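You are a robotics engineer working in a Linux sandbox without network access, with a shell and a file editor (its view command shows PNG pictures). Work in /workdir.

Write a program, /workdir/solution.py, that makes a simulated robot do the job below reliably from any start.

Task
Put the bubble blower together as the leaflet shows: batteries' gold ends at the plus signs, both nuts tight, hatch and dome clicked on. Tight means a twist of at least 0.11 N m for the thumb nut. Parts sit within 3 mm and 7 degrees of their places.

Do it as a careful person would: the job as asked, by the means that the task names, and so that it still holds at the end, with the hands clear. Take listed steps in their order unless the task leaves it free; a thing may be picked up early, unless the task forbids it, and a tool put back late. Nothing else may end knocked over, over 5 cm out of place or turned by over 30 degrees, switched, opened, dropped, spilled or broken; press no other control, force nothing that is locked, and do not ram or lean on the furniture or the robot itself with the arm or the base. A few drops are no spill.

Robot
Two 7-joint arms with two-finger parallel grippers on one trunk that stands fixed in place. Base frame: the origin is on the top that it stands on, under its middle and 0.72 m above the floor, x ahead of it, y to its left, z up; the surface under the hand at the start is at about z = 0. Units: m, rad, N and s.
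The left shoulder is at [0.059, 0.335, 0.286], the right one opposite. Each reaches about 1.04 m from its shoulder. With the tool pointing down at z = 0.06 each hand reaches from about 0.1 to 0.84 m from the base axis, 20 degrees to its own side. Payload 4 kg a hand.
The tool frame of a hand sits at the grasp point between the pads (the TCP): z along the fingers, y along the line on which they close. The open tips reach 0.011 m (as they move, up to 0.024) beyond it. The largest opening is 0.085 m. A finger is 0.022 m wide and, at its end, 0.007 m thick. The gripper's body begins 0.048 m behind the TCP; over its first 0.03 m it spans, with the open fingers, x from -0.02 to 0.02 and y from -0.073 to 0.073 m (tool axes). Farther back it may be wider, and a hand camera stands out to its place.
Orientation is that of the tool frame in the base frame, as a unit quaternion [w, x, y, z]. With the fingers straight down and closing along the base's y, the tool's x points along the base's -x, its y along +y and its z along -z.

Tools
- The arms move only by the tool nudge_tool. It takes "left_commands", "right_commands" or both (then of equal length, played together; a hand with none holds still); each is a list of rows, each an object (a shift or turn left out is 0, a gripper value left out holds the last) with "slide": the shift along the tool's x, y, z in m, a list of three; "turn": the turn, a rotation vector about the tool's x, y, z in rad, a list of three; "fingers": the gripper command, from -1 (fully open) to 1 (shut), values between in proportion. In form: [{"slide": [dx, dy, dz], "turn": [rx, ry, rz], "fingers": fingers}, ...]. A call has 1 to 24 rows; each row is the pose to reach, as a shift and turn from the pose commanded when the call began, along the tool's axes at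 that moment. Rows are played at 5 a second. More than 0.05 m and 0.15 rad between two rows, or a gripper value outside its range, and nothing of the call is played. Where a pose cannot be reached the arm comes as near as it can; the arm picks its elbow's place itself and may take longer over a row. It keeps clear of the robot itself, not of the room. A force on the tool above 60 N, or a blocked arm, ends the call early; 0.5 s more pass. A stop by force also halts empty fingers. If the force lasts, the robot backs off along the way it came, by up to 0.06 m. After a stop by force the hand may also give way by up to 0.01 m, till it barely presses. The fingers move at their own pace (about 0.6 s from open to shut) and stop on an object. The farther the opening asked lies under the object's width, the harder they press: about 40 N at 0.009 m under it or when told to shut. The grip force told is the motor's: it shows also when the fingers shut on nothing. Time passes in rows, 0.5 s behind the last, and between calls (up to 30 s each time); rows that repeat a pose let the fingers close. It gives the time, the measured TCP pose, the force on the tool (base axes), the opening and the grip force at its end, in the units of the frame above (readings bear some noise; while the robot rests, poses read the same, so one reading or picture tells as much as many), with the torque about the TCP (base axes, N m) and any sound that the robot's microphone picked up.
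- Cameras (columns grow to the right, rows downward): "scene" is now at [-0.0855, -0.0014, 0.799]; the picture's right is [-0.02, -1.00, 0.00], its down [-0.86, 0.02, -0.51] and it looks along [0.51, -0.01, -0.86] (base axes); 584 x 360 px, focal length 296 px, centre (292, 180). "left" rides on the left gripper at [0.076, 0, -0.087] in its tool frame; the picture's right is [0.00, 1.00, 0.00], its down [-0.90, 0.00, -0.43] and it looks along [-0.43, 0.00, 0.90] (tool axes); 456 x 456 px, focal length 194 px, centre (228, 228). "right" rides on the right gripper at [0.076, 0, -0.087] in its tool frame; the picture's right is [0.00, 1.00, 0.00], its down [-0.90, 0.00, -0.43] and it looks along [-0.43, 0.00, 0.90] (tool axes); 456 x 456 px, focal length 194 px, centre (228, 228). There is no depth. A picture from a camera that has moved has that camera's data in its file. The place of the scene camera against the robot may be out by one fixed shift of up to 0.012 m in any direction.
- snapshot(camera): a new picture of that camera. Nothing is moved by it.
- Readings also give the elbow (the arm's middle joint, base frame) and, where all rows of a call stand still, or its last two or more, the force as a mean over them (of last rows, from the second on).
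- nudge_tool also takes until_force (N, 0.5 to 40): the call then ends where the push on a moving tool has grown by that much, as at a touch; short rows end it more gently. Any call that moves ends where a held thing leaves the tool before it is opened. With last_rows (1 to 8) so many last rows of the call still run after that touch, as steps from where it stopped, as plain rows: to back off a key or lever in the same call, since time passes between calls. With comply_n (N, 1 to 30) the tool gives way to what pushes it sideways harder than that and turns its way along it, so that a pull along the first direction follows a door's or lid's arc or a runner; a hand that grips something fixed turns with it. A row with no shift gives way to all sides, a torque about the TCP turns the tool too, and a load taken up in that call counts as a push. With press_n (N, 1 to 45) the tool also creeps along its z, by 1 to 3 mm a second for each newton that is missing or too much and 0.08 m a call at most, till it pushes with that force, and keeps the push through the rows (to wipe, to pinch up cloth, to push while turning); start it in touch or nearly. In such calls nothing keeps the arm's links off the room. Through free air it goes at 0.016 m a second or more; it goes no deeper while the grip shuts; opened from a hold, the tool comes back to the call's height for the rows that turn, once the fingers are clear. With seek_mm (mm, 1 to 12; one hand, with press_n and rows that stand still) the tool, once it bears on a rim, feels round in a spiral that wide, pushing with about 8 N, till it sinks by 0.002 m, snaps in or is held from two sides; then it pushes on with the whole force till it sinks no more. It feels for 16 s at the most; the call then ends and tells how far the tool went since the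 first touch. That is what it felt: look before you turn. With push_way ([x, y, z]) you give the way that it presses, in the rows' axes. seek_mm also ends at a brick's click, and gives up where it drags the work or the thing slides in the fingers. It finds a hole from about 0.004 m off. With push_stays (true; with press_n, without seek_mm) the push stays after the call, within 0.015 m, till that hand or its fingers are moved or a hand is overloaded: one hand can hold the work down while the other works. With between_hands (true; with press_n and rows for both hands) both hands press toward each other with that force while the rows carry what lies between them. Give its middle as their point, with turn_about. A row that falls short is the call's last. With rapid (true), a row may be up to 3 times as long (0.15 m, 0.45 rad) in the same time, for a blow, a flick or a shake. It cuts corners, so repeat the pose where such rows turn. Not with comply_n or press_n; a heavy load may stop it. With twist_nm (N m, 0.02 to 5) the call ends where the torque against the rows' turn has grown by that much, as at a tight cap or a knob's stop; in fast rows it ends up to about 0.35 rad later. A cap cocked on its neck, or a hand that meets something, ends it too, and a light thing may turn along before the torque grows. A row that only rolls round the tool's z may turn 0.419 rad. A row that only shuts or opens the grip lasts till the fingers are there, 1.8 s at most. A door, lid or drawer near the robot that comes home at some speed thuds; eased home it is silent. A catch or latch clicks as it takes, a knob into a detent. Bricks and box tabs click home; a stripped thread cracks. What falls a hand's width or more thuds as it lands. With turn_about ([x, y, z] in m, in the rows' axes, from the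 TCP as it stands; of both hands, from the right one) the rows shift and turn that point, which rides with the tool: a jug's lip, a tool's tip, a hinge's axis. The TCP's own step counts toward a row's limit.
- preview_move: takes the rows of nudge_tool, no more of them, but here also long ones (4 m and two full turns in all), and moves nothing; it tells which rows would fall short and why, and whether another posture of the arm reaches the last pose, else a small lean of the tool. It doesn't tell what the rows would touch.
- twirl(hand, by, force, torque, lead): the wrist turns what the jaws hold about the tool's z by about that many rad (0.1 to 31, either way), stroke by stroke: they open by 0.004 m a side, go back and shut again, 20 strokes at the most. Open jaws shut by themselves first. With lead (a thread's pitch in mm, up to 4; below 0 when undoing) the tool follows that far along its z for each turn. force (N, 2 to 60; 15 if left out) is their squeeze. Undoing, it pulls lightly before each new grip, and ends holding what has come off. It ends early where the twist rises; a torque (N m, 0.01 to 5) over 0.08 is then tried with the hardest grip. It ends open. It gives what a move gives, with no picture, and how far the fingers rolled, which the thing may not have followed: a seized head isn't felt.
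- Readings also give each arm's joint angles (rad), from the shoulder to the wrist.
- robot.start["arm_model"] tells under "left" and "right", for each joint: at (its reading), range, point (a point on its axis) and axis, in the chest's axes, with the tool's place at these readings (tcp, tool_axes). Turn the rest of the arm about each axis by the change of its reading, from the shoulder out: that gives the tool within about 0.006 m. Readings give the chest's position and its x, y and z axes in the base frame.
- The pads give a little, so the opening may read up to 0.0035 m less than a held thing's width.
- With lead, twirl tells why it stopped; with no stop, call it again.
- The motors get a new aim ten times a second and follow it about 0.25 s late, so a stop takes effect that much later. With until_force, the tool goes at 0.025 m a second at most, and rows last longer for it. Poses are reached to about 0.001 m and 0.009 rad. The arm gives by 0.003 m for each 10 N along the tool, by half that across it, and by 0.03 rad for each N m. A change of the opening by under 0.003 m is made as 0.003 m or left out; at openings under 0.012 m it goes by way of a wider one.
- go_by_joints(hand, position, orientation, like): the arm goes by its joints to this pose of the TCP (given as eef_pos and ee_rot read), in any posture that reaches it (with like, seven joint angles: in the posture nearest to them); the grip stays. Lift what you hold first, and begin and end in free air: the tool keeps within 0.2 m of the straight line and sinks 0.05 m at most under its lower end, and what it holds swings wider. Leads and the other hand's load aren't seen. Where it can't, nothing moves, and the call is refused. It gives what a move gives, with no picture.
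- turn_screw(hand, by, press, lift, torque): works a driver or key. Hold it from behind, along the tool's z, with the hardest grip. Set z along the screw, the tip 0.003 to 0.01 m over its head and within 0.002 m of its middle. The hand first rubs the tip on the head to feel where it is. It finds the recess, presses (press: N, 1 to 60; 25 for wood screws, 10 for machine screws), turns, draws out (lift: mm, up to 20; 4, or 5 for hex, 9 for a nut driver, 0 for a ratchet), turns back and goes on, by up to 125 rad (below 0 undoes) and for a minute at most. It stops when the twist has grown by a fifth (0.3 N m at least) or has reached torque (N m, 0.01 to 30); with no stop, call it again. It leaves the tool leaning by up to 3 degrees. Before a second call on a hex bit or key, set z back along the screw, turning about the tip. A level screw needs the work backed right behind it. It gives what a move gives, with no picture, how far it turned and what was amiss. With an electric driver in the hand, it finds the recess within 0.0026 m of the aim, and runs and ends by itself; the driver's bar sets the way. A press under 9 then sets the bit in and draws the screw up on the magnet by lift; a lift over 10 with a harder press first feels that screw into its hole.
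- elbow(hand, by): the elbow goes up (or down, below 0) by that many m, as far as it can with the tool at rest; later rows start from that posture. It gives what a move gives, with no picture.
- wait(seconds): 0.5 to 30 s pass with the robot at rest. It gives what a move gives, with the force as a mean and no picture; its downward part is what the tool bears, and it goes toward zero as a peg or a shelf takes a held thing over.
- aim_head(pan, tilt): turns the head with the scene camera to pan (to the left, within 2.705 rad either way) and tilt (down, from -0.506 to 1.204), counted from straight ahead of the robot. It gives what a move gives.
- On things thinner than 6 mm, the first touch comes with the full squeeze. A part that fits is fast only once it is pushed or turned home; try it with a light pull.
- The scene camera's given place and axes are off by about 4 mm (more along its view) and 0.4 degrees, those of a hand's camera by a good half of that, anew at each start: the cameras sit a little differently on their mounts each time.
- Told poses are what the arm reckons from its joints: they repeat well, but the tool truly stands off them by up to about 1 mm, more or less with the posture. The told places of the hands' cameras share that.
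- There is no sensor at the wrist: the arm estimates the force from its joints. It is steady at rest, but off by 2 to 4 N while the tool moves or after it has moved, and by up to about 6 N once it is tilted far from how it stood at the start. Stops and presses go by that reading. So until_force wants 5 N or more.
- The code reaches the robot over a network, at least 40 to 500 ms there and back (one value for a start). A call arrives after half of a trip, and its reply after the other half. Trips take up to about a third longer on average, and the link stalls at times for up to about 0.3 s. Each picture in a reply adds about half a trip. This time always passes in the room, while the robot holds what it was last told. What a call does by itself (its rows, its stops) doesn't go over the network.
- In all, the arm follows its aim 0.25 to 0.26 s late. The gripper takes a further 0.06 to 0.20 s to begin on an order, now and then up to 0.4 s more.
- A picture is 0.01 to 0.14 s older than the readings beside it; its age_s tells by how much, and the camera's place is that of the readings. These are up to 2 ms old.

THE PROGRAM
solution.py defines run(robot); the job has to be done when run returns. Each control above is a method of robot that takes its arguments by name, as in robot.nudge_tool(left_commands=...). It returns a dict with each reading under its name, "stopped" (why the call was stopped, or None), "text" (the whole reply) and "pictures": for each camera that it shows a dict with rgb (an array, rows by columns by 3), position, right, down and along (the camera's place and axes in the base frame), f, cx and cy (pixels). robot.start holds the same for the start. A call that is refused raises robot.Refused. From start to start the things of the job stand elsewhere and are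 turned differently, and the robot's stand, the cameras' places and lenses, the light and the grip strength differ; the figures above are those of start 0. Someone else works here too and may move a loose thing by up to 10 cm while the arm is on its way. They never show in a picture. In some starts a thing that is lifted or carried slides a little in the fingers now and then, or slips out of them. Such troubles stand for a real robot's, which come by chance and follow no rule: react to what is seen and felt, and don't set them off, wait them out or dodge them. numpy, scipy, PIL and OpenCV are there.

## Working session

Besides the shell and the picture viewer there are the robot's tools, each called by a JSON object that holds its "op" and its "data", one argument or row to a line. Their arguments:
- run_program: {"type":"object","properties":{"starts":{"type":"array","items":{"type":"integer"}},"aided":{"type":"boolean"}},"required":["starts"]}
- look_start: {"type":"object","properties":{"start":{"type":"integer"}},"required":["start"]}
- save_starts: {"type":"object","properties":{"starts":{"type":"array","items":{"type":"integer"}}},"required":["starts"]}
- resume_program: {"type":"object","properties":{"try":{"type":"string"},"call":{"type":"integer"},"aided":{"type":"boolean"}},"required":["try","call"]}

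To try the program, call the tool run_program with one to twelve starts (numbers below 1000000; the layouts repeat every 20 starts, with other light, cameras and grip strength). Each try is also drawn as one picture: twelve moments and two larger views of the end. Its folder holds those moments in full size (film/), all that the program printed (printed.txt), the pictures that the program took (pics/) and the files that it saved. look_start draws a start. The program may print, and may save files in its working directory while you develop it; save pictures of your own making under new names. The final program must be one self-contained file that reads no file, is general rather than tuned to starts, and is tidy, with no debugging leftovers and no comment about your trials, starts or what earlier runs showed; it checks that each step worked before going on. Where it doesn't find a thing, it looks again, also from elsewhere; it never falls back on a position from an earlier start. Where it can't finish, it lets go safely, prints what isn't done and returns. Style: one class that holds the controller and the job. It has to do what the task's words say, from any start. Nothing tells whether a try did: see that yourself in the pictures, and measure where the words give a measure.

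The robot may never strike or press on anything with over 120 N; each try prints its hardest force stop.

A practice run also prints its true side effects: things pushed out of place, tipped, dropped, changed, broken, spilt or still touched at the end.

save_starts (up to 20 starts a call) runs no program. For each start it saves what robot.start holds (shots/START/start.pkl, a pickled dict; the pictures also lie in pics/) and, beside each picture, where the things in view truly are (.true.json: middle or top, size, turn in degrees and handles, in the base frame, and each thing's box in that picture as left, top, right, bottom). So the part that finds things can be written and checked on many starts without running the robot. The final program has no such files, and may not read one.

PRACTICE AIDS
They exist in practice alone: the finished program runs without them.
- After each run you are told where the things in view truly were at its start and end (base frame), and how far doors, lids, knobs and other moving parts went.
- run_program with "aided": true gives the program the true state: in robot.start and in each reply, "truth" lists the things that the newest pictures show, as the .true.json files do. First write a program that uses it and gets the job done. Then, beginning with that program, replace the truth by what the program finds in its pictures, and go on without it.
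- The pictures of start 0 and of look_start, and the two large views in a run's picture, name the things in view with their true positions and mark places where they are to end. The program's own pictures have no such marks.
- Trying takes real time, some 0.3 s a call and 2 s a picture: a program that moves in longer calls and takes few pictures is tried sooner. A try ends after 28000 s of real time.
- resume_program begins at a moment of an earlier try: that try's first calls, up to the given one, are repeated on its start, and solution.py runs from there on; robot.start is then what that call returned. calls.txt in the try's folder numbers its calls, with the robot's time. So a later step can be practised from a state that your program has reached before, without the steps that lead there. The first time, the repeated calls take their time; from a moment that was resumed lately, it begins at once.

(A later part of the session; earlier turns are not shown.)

View /tmp/p1.png

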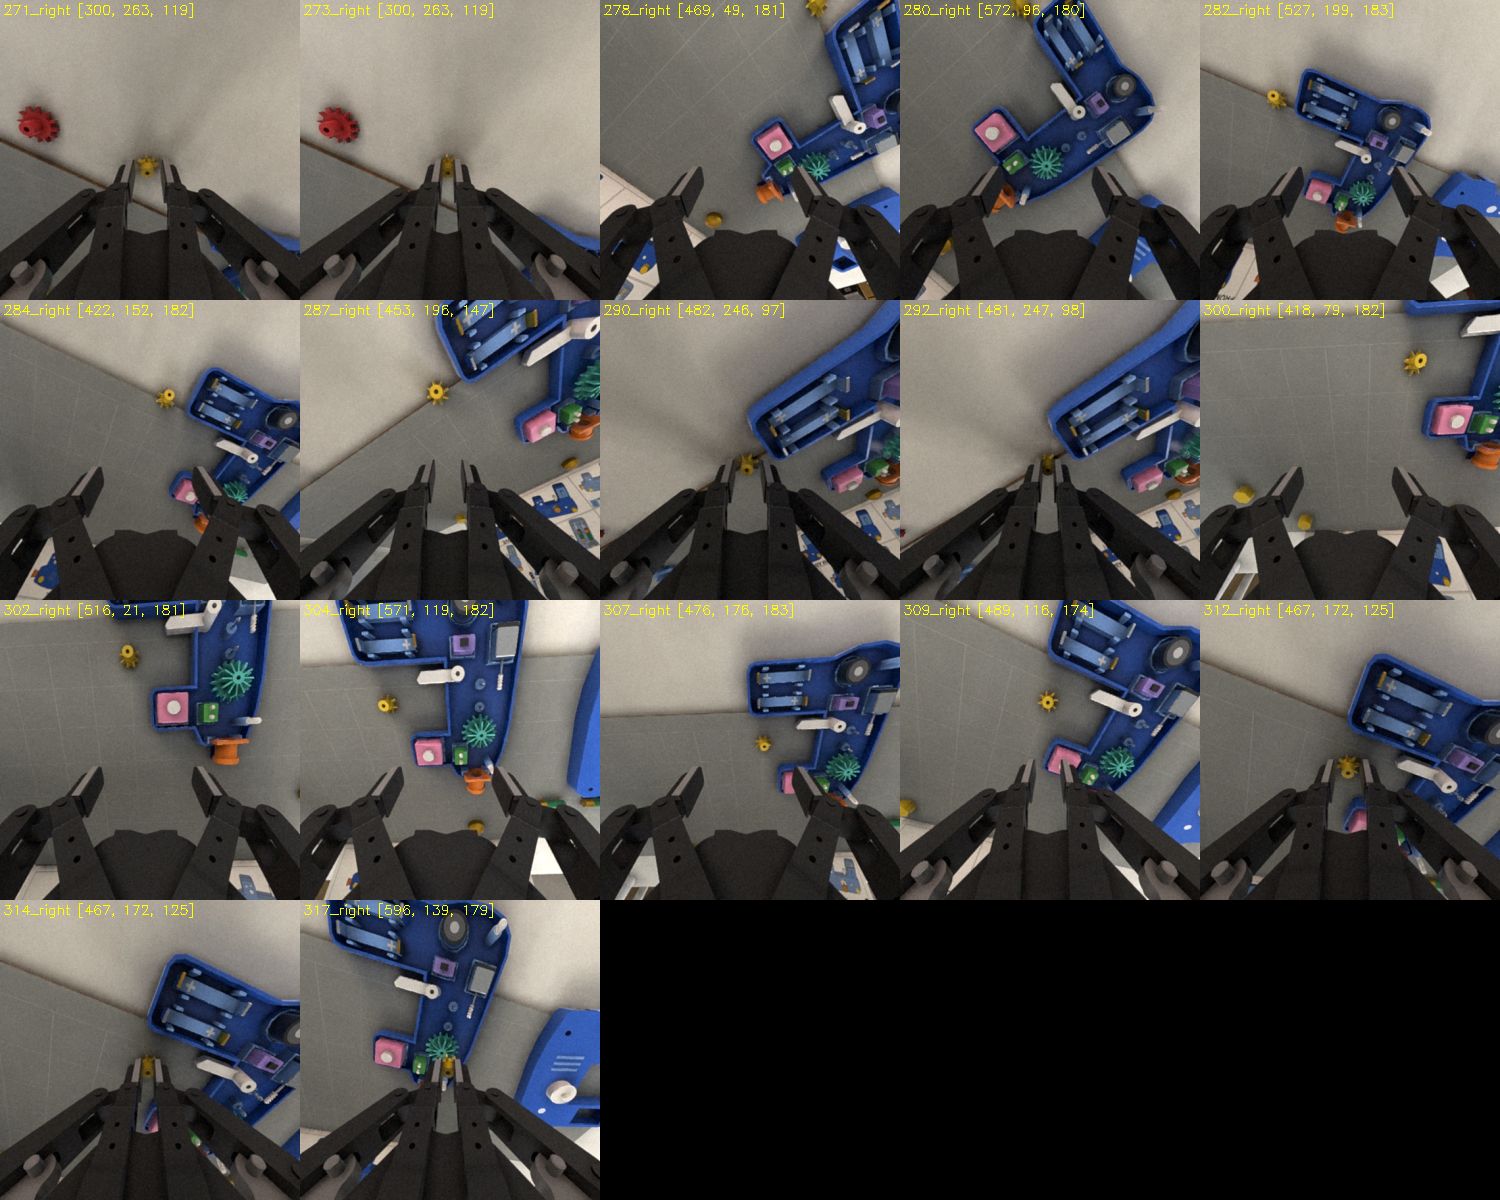

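View /tmp/p2.png

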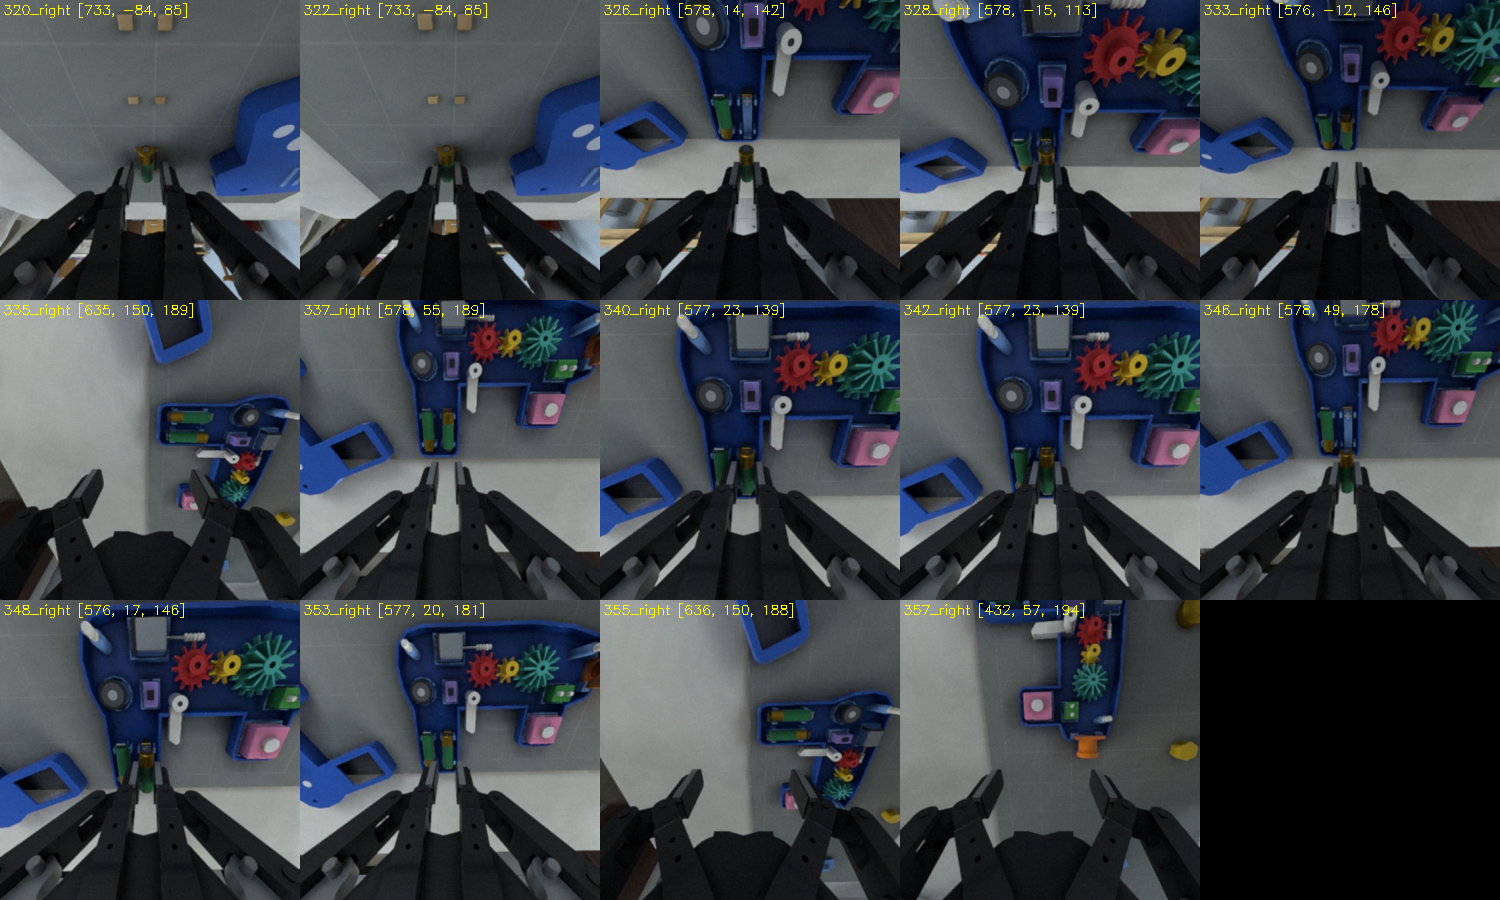

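View /tmp/p3.png

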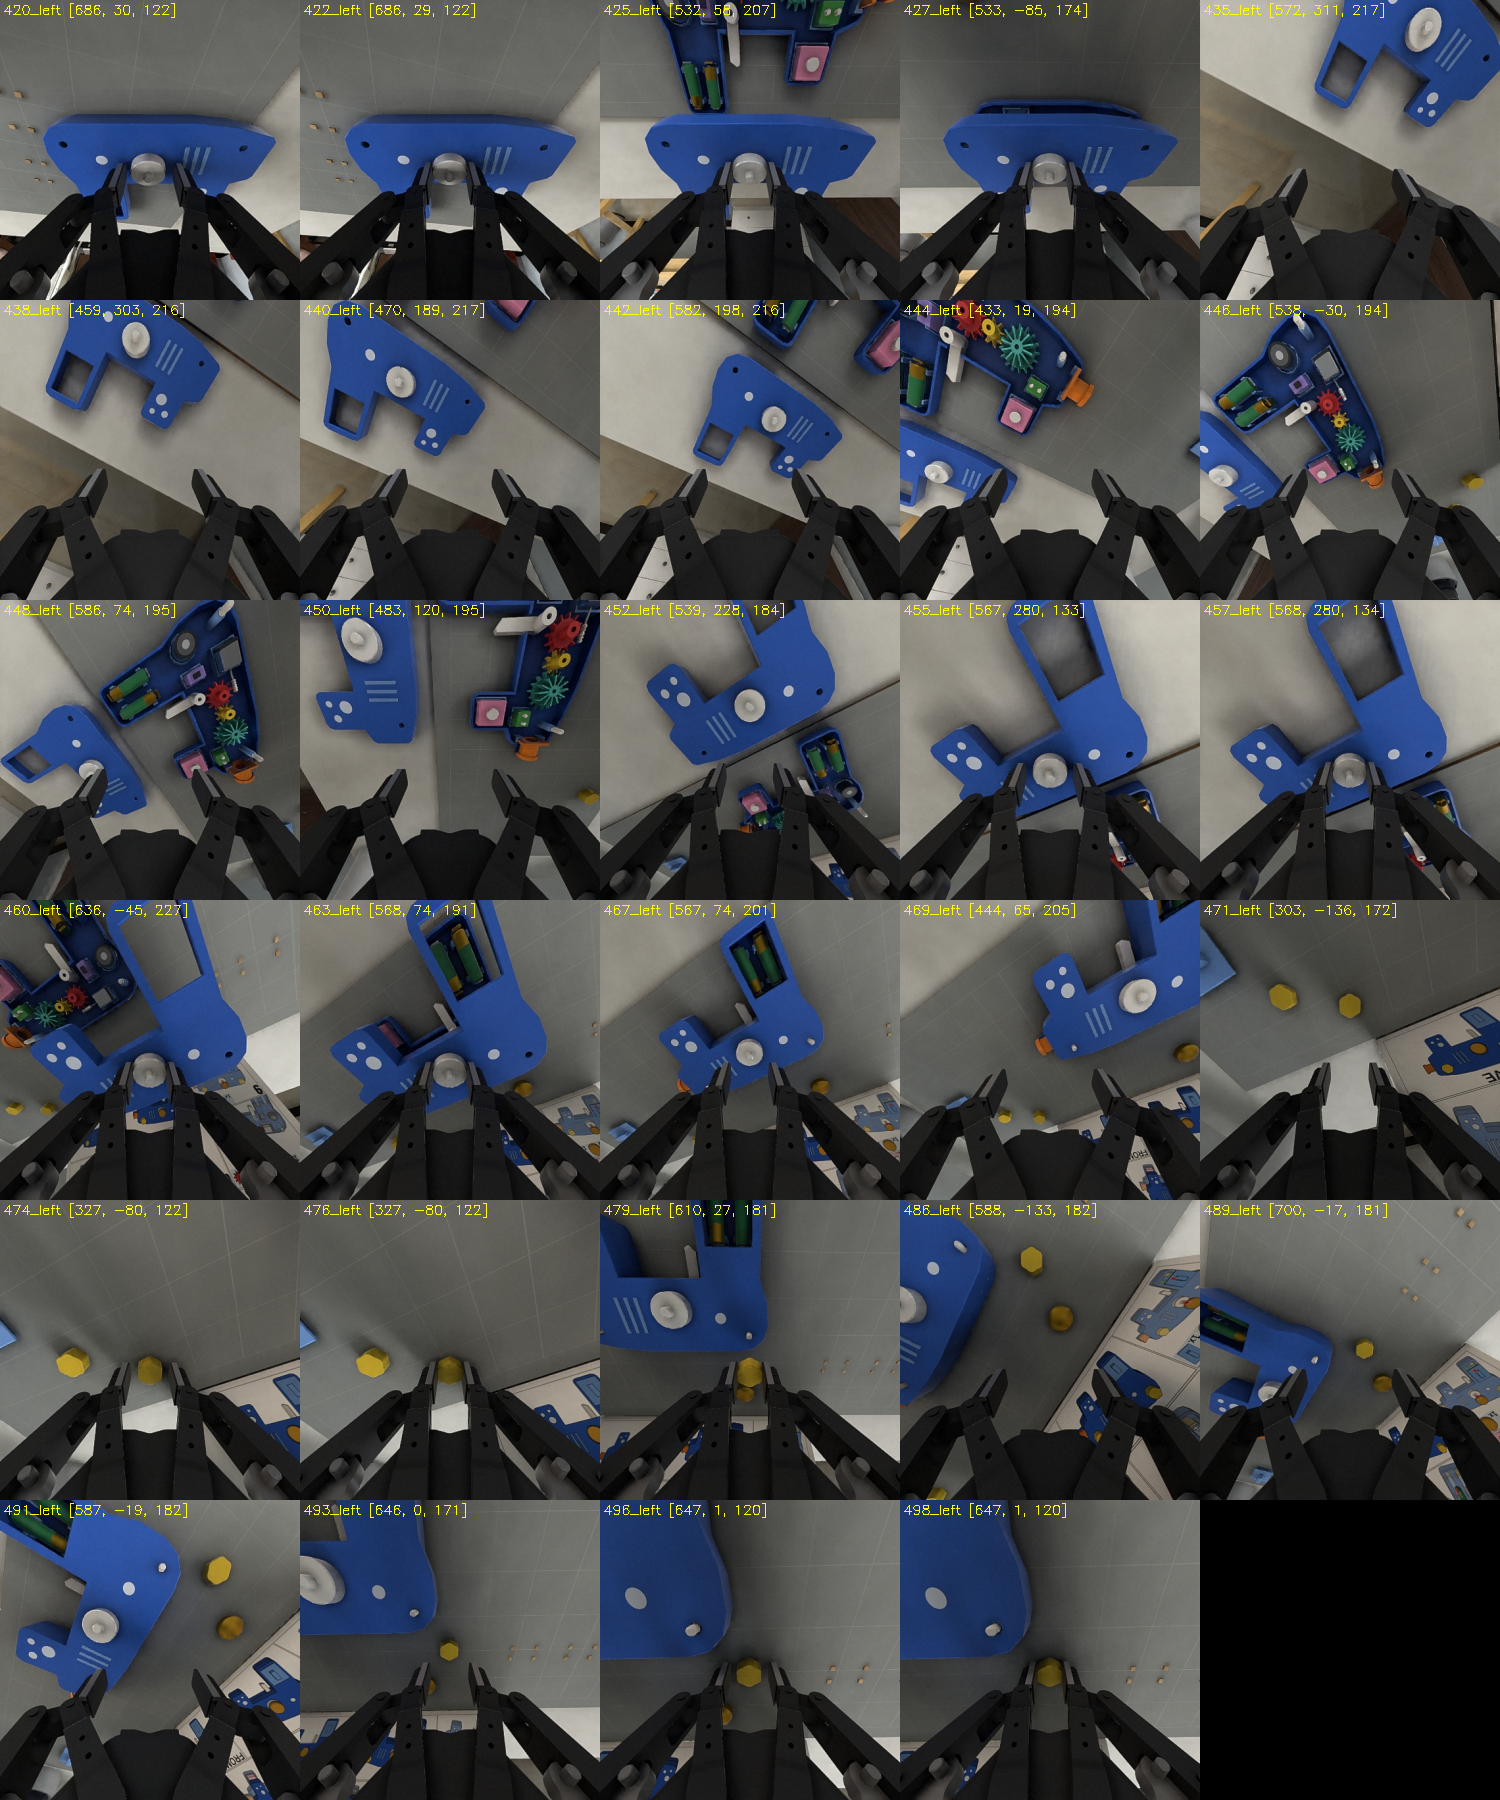

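```bash
cd /workdir && cat > /tmp/drops.py <<'E'
import glob,os,cv2,numpy as np
cases={'050_start503':[188],'050_start504':[46,190,273,292,380],'050_start505':[46],'050_start507':[51,191,298,378],'051_start508':[327],'051_start509':[72,358],'051_start510':[50],'051_start511':[168,251,358],'051_start514':[151,311],'051_start515':[273]}
rows=[]
for run,ks in cases.items():
    fs=sorted(glob.glob(f'/workdir/runs/{run}/pics/*.png')); idx=[int(os.path.basename(f).split('_')[0]) for f in fs]
    for k in ks:
        i=idx.index(k); t=[]
        for f in fs[i:i+4]:
            im=cv2.resize(np.clip(cv2.imread(f)[:380]*1.4,0,255).astype(np.uint8),(228,190),interpolation=cv2.INTER_AREA)
            cv2.putText(im,run[-3:]+' '+os.path.basename(f)[:3],(2,12),0,0.45,(0,255,255),1); t.append(im)
        rows.append(np.hstack(t)); print(run,k,np.diff(idx[i:i+4]))
if len(rows)%2: rows.append(rows[0]*0)
h=len(rows)//2
cv2.imwrite('/tmp/drops.png',np.hstack([np.vstack(rows[:h]),np.zeros((190*h,12,3),np.uint8),np.vstack(rows[h:])]))
E
python /tmp/drops.py
```

```text
050_start503 188 [9 2 2]
050_start504 46 [10  2  3]
050_start504 190 [10  2  2]
050_start504 273 [5 2 2]
050_start504 292 [8 2 2]
050_start504 380 [5 7 2]
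050_start505 46 [10  3  3]
050_start507 51 [17  2  3]
050_start507 191 [9 2 4]
050_start507 298 [9 2 2]
050_start507 378 [5 2 2]
051_start508 327 [3 2 3]
051_start509 72 [12  2  2]
051_start509 358 [5 2 2]
051_start510 50 [10  2  2]
051_start511 168 [9 2 3]
051_start511 251 [9 3 2]
051_start511 358 [3 2 4]
051_start514 151 [4 3 2]
051_start514 311 [3 2 4]
051_start515 273 [4 2 4]
```

View /tmp/drops.png

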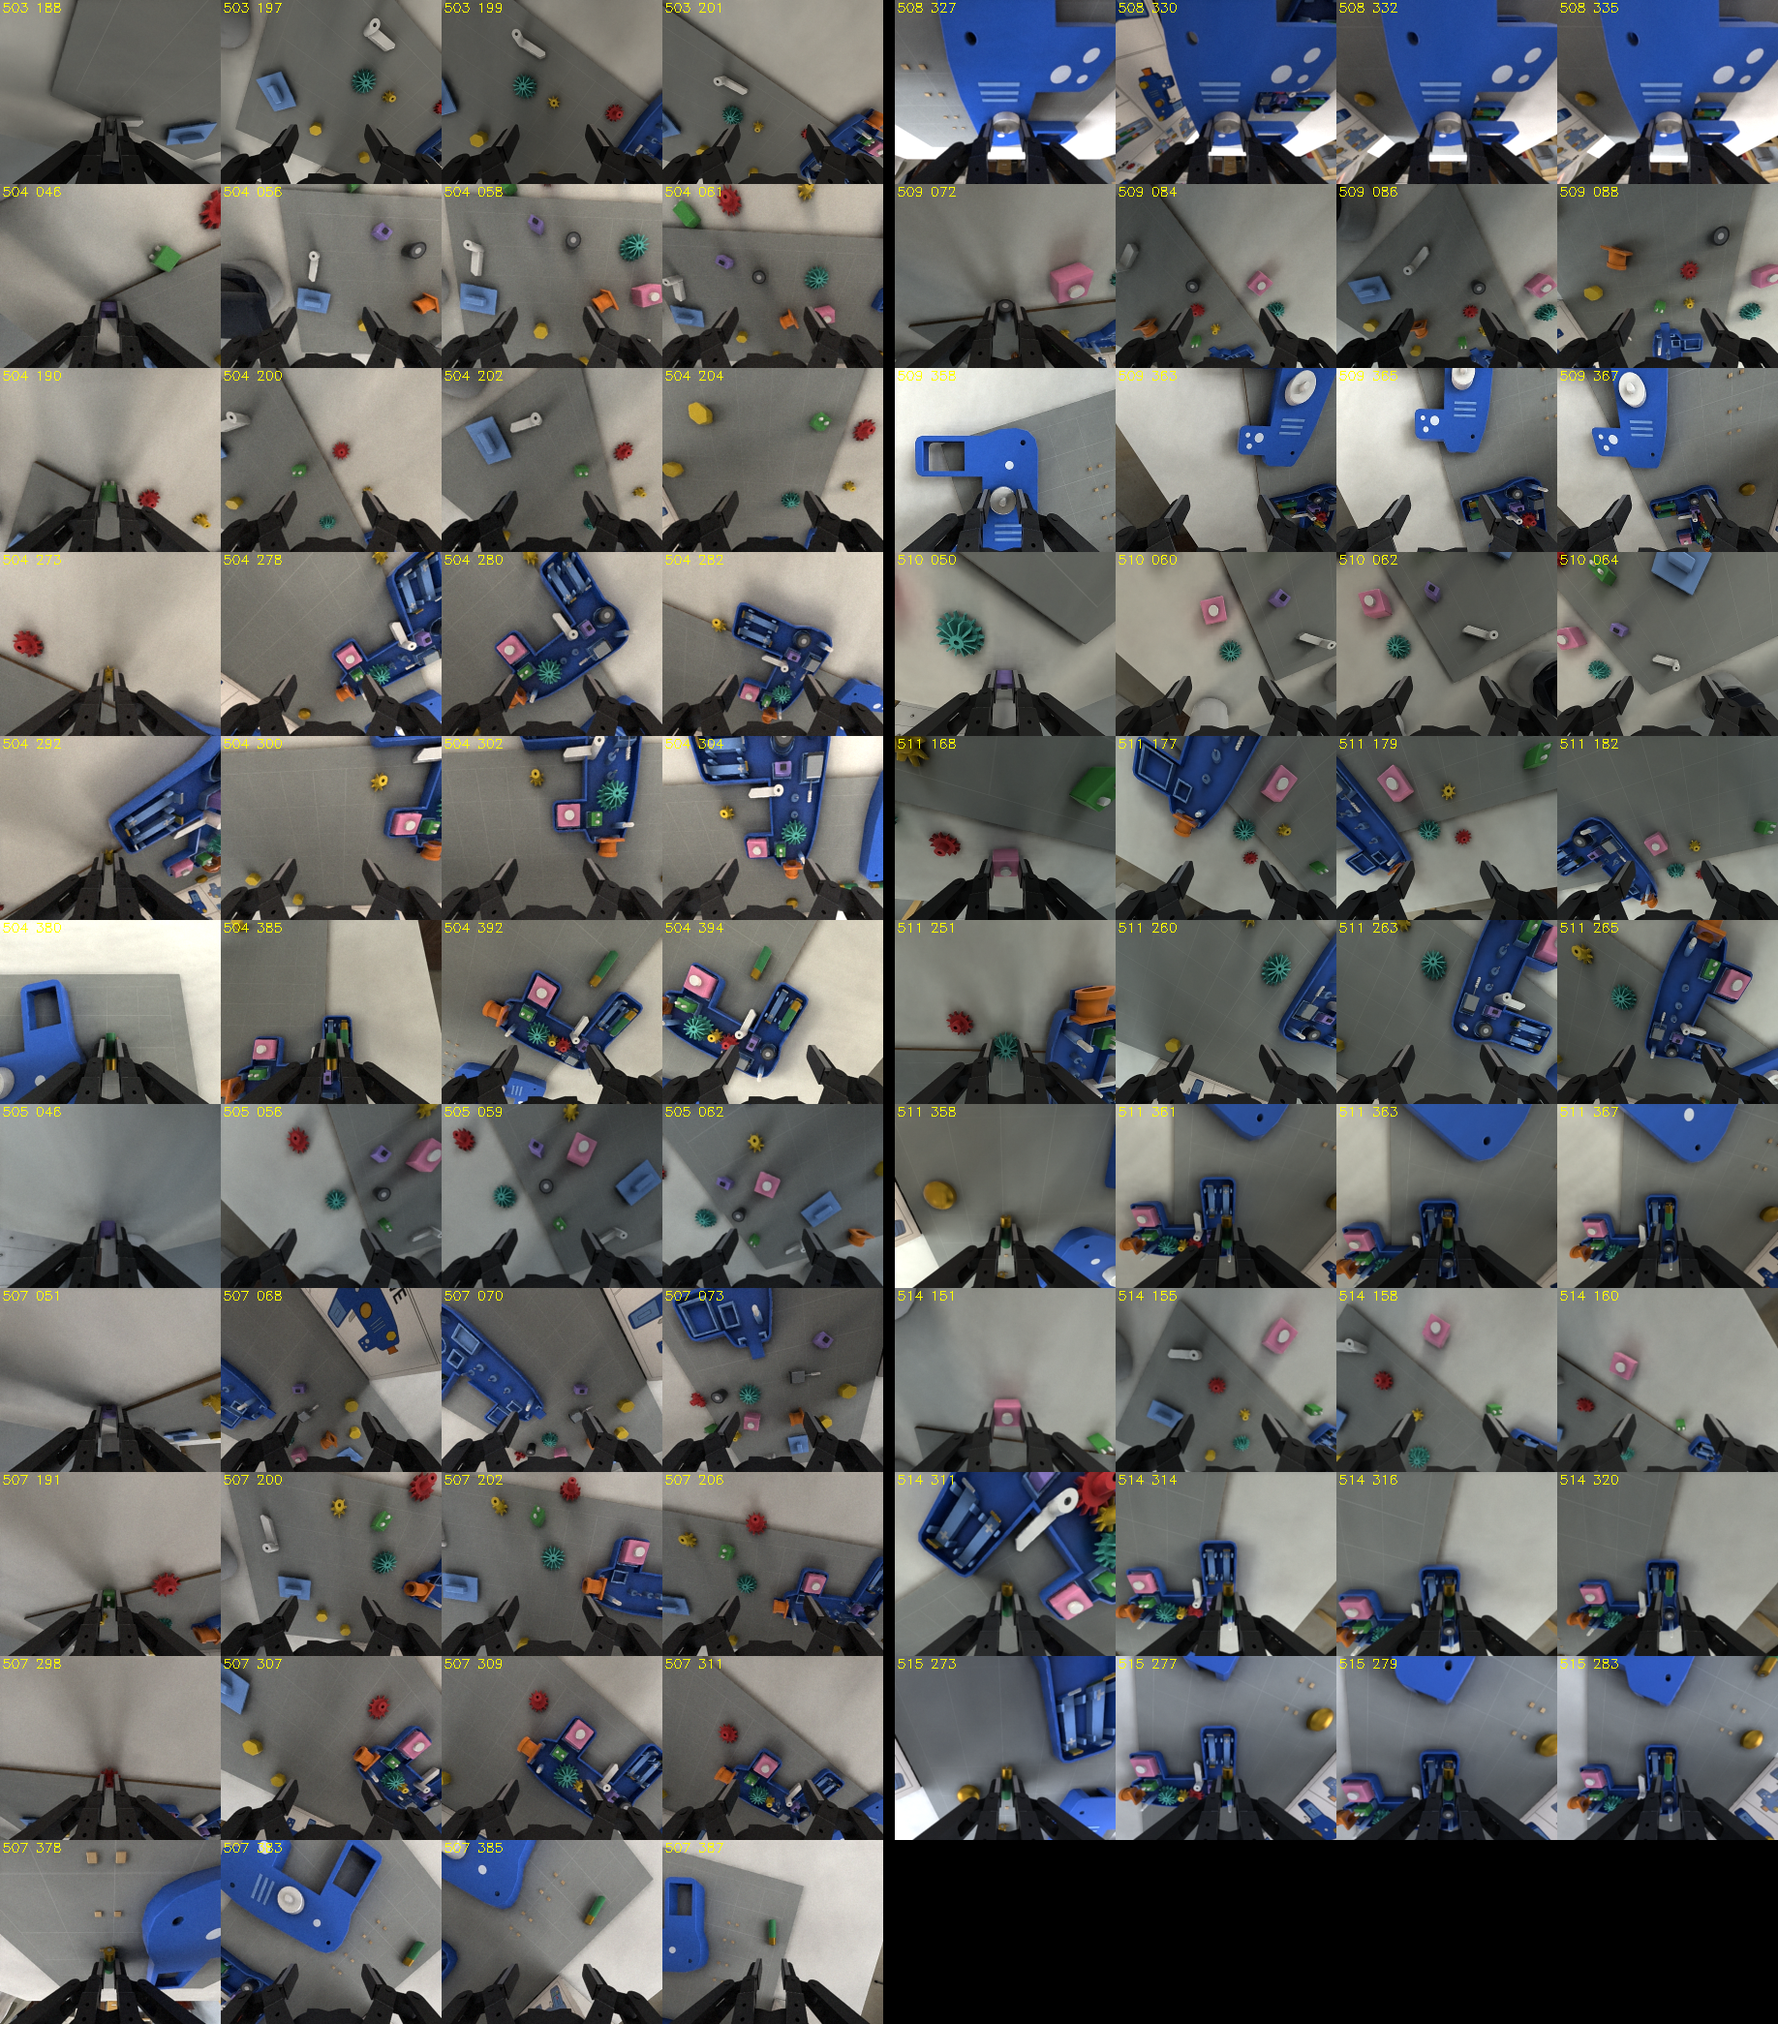

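```bash
cd /workdir && sed -i "s/^cases=.*/cases={'051_start511':[335,89],'051_start514':[286,70],'051_start515':[253],'051_start510':[290,117],'051_start508':[335]}/" /tmp/drops.py && python /tmp/drops.py; md5sum solution.py
```

```text
051_start511 335 [9 2 2]
051_start511 89 [6 2 3]
051_start514 286 [3 8 2]
051_start514 70 [4 3 4]
051_start515 253 [9 2 2]
051_start510 290 [4 2 4]
051_start510 117 [4 2 4]
051_start508 335 [9 2 2]
710b3cdafbc2d8ce2e4c84127d7b42dd  solution.py
```

View /tmp/drops.png

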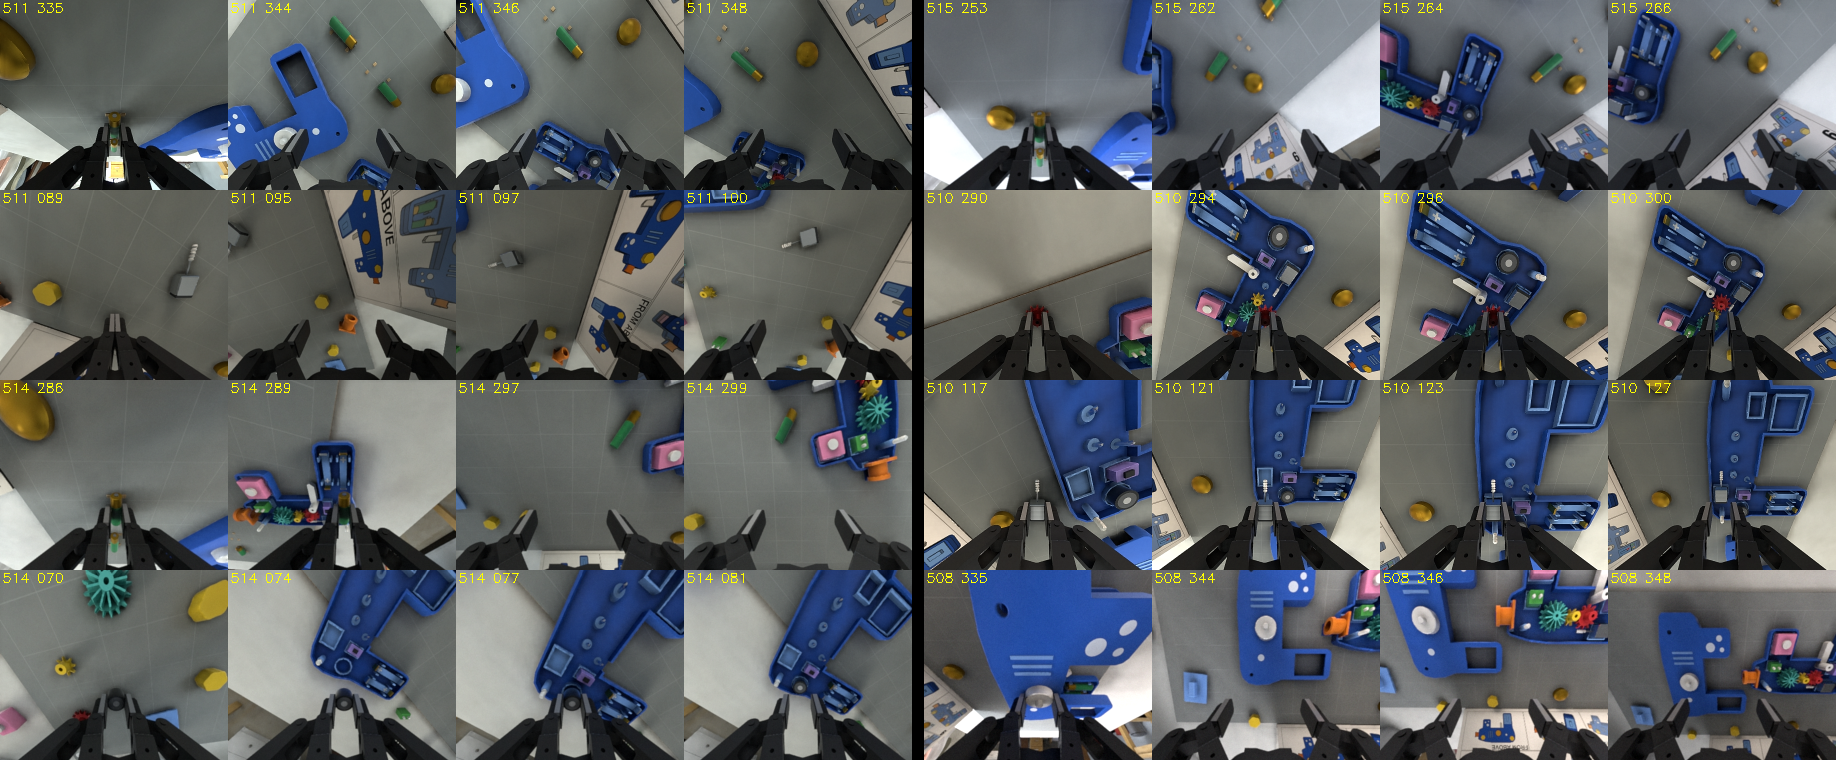

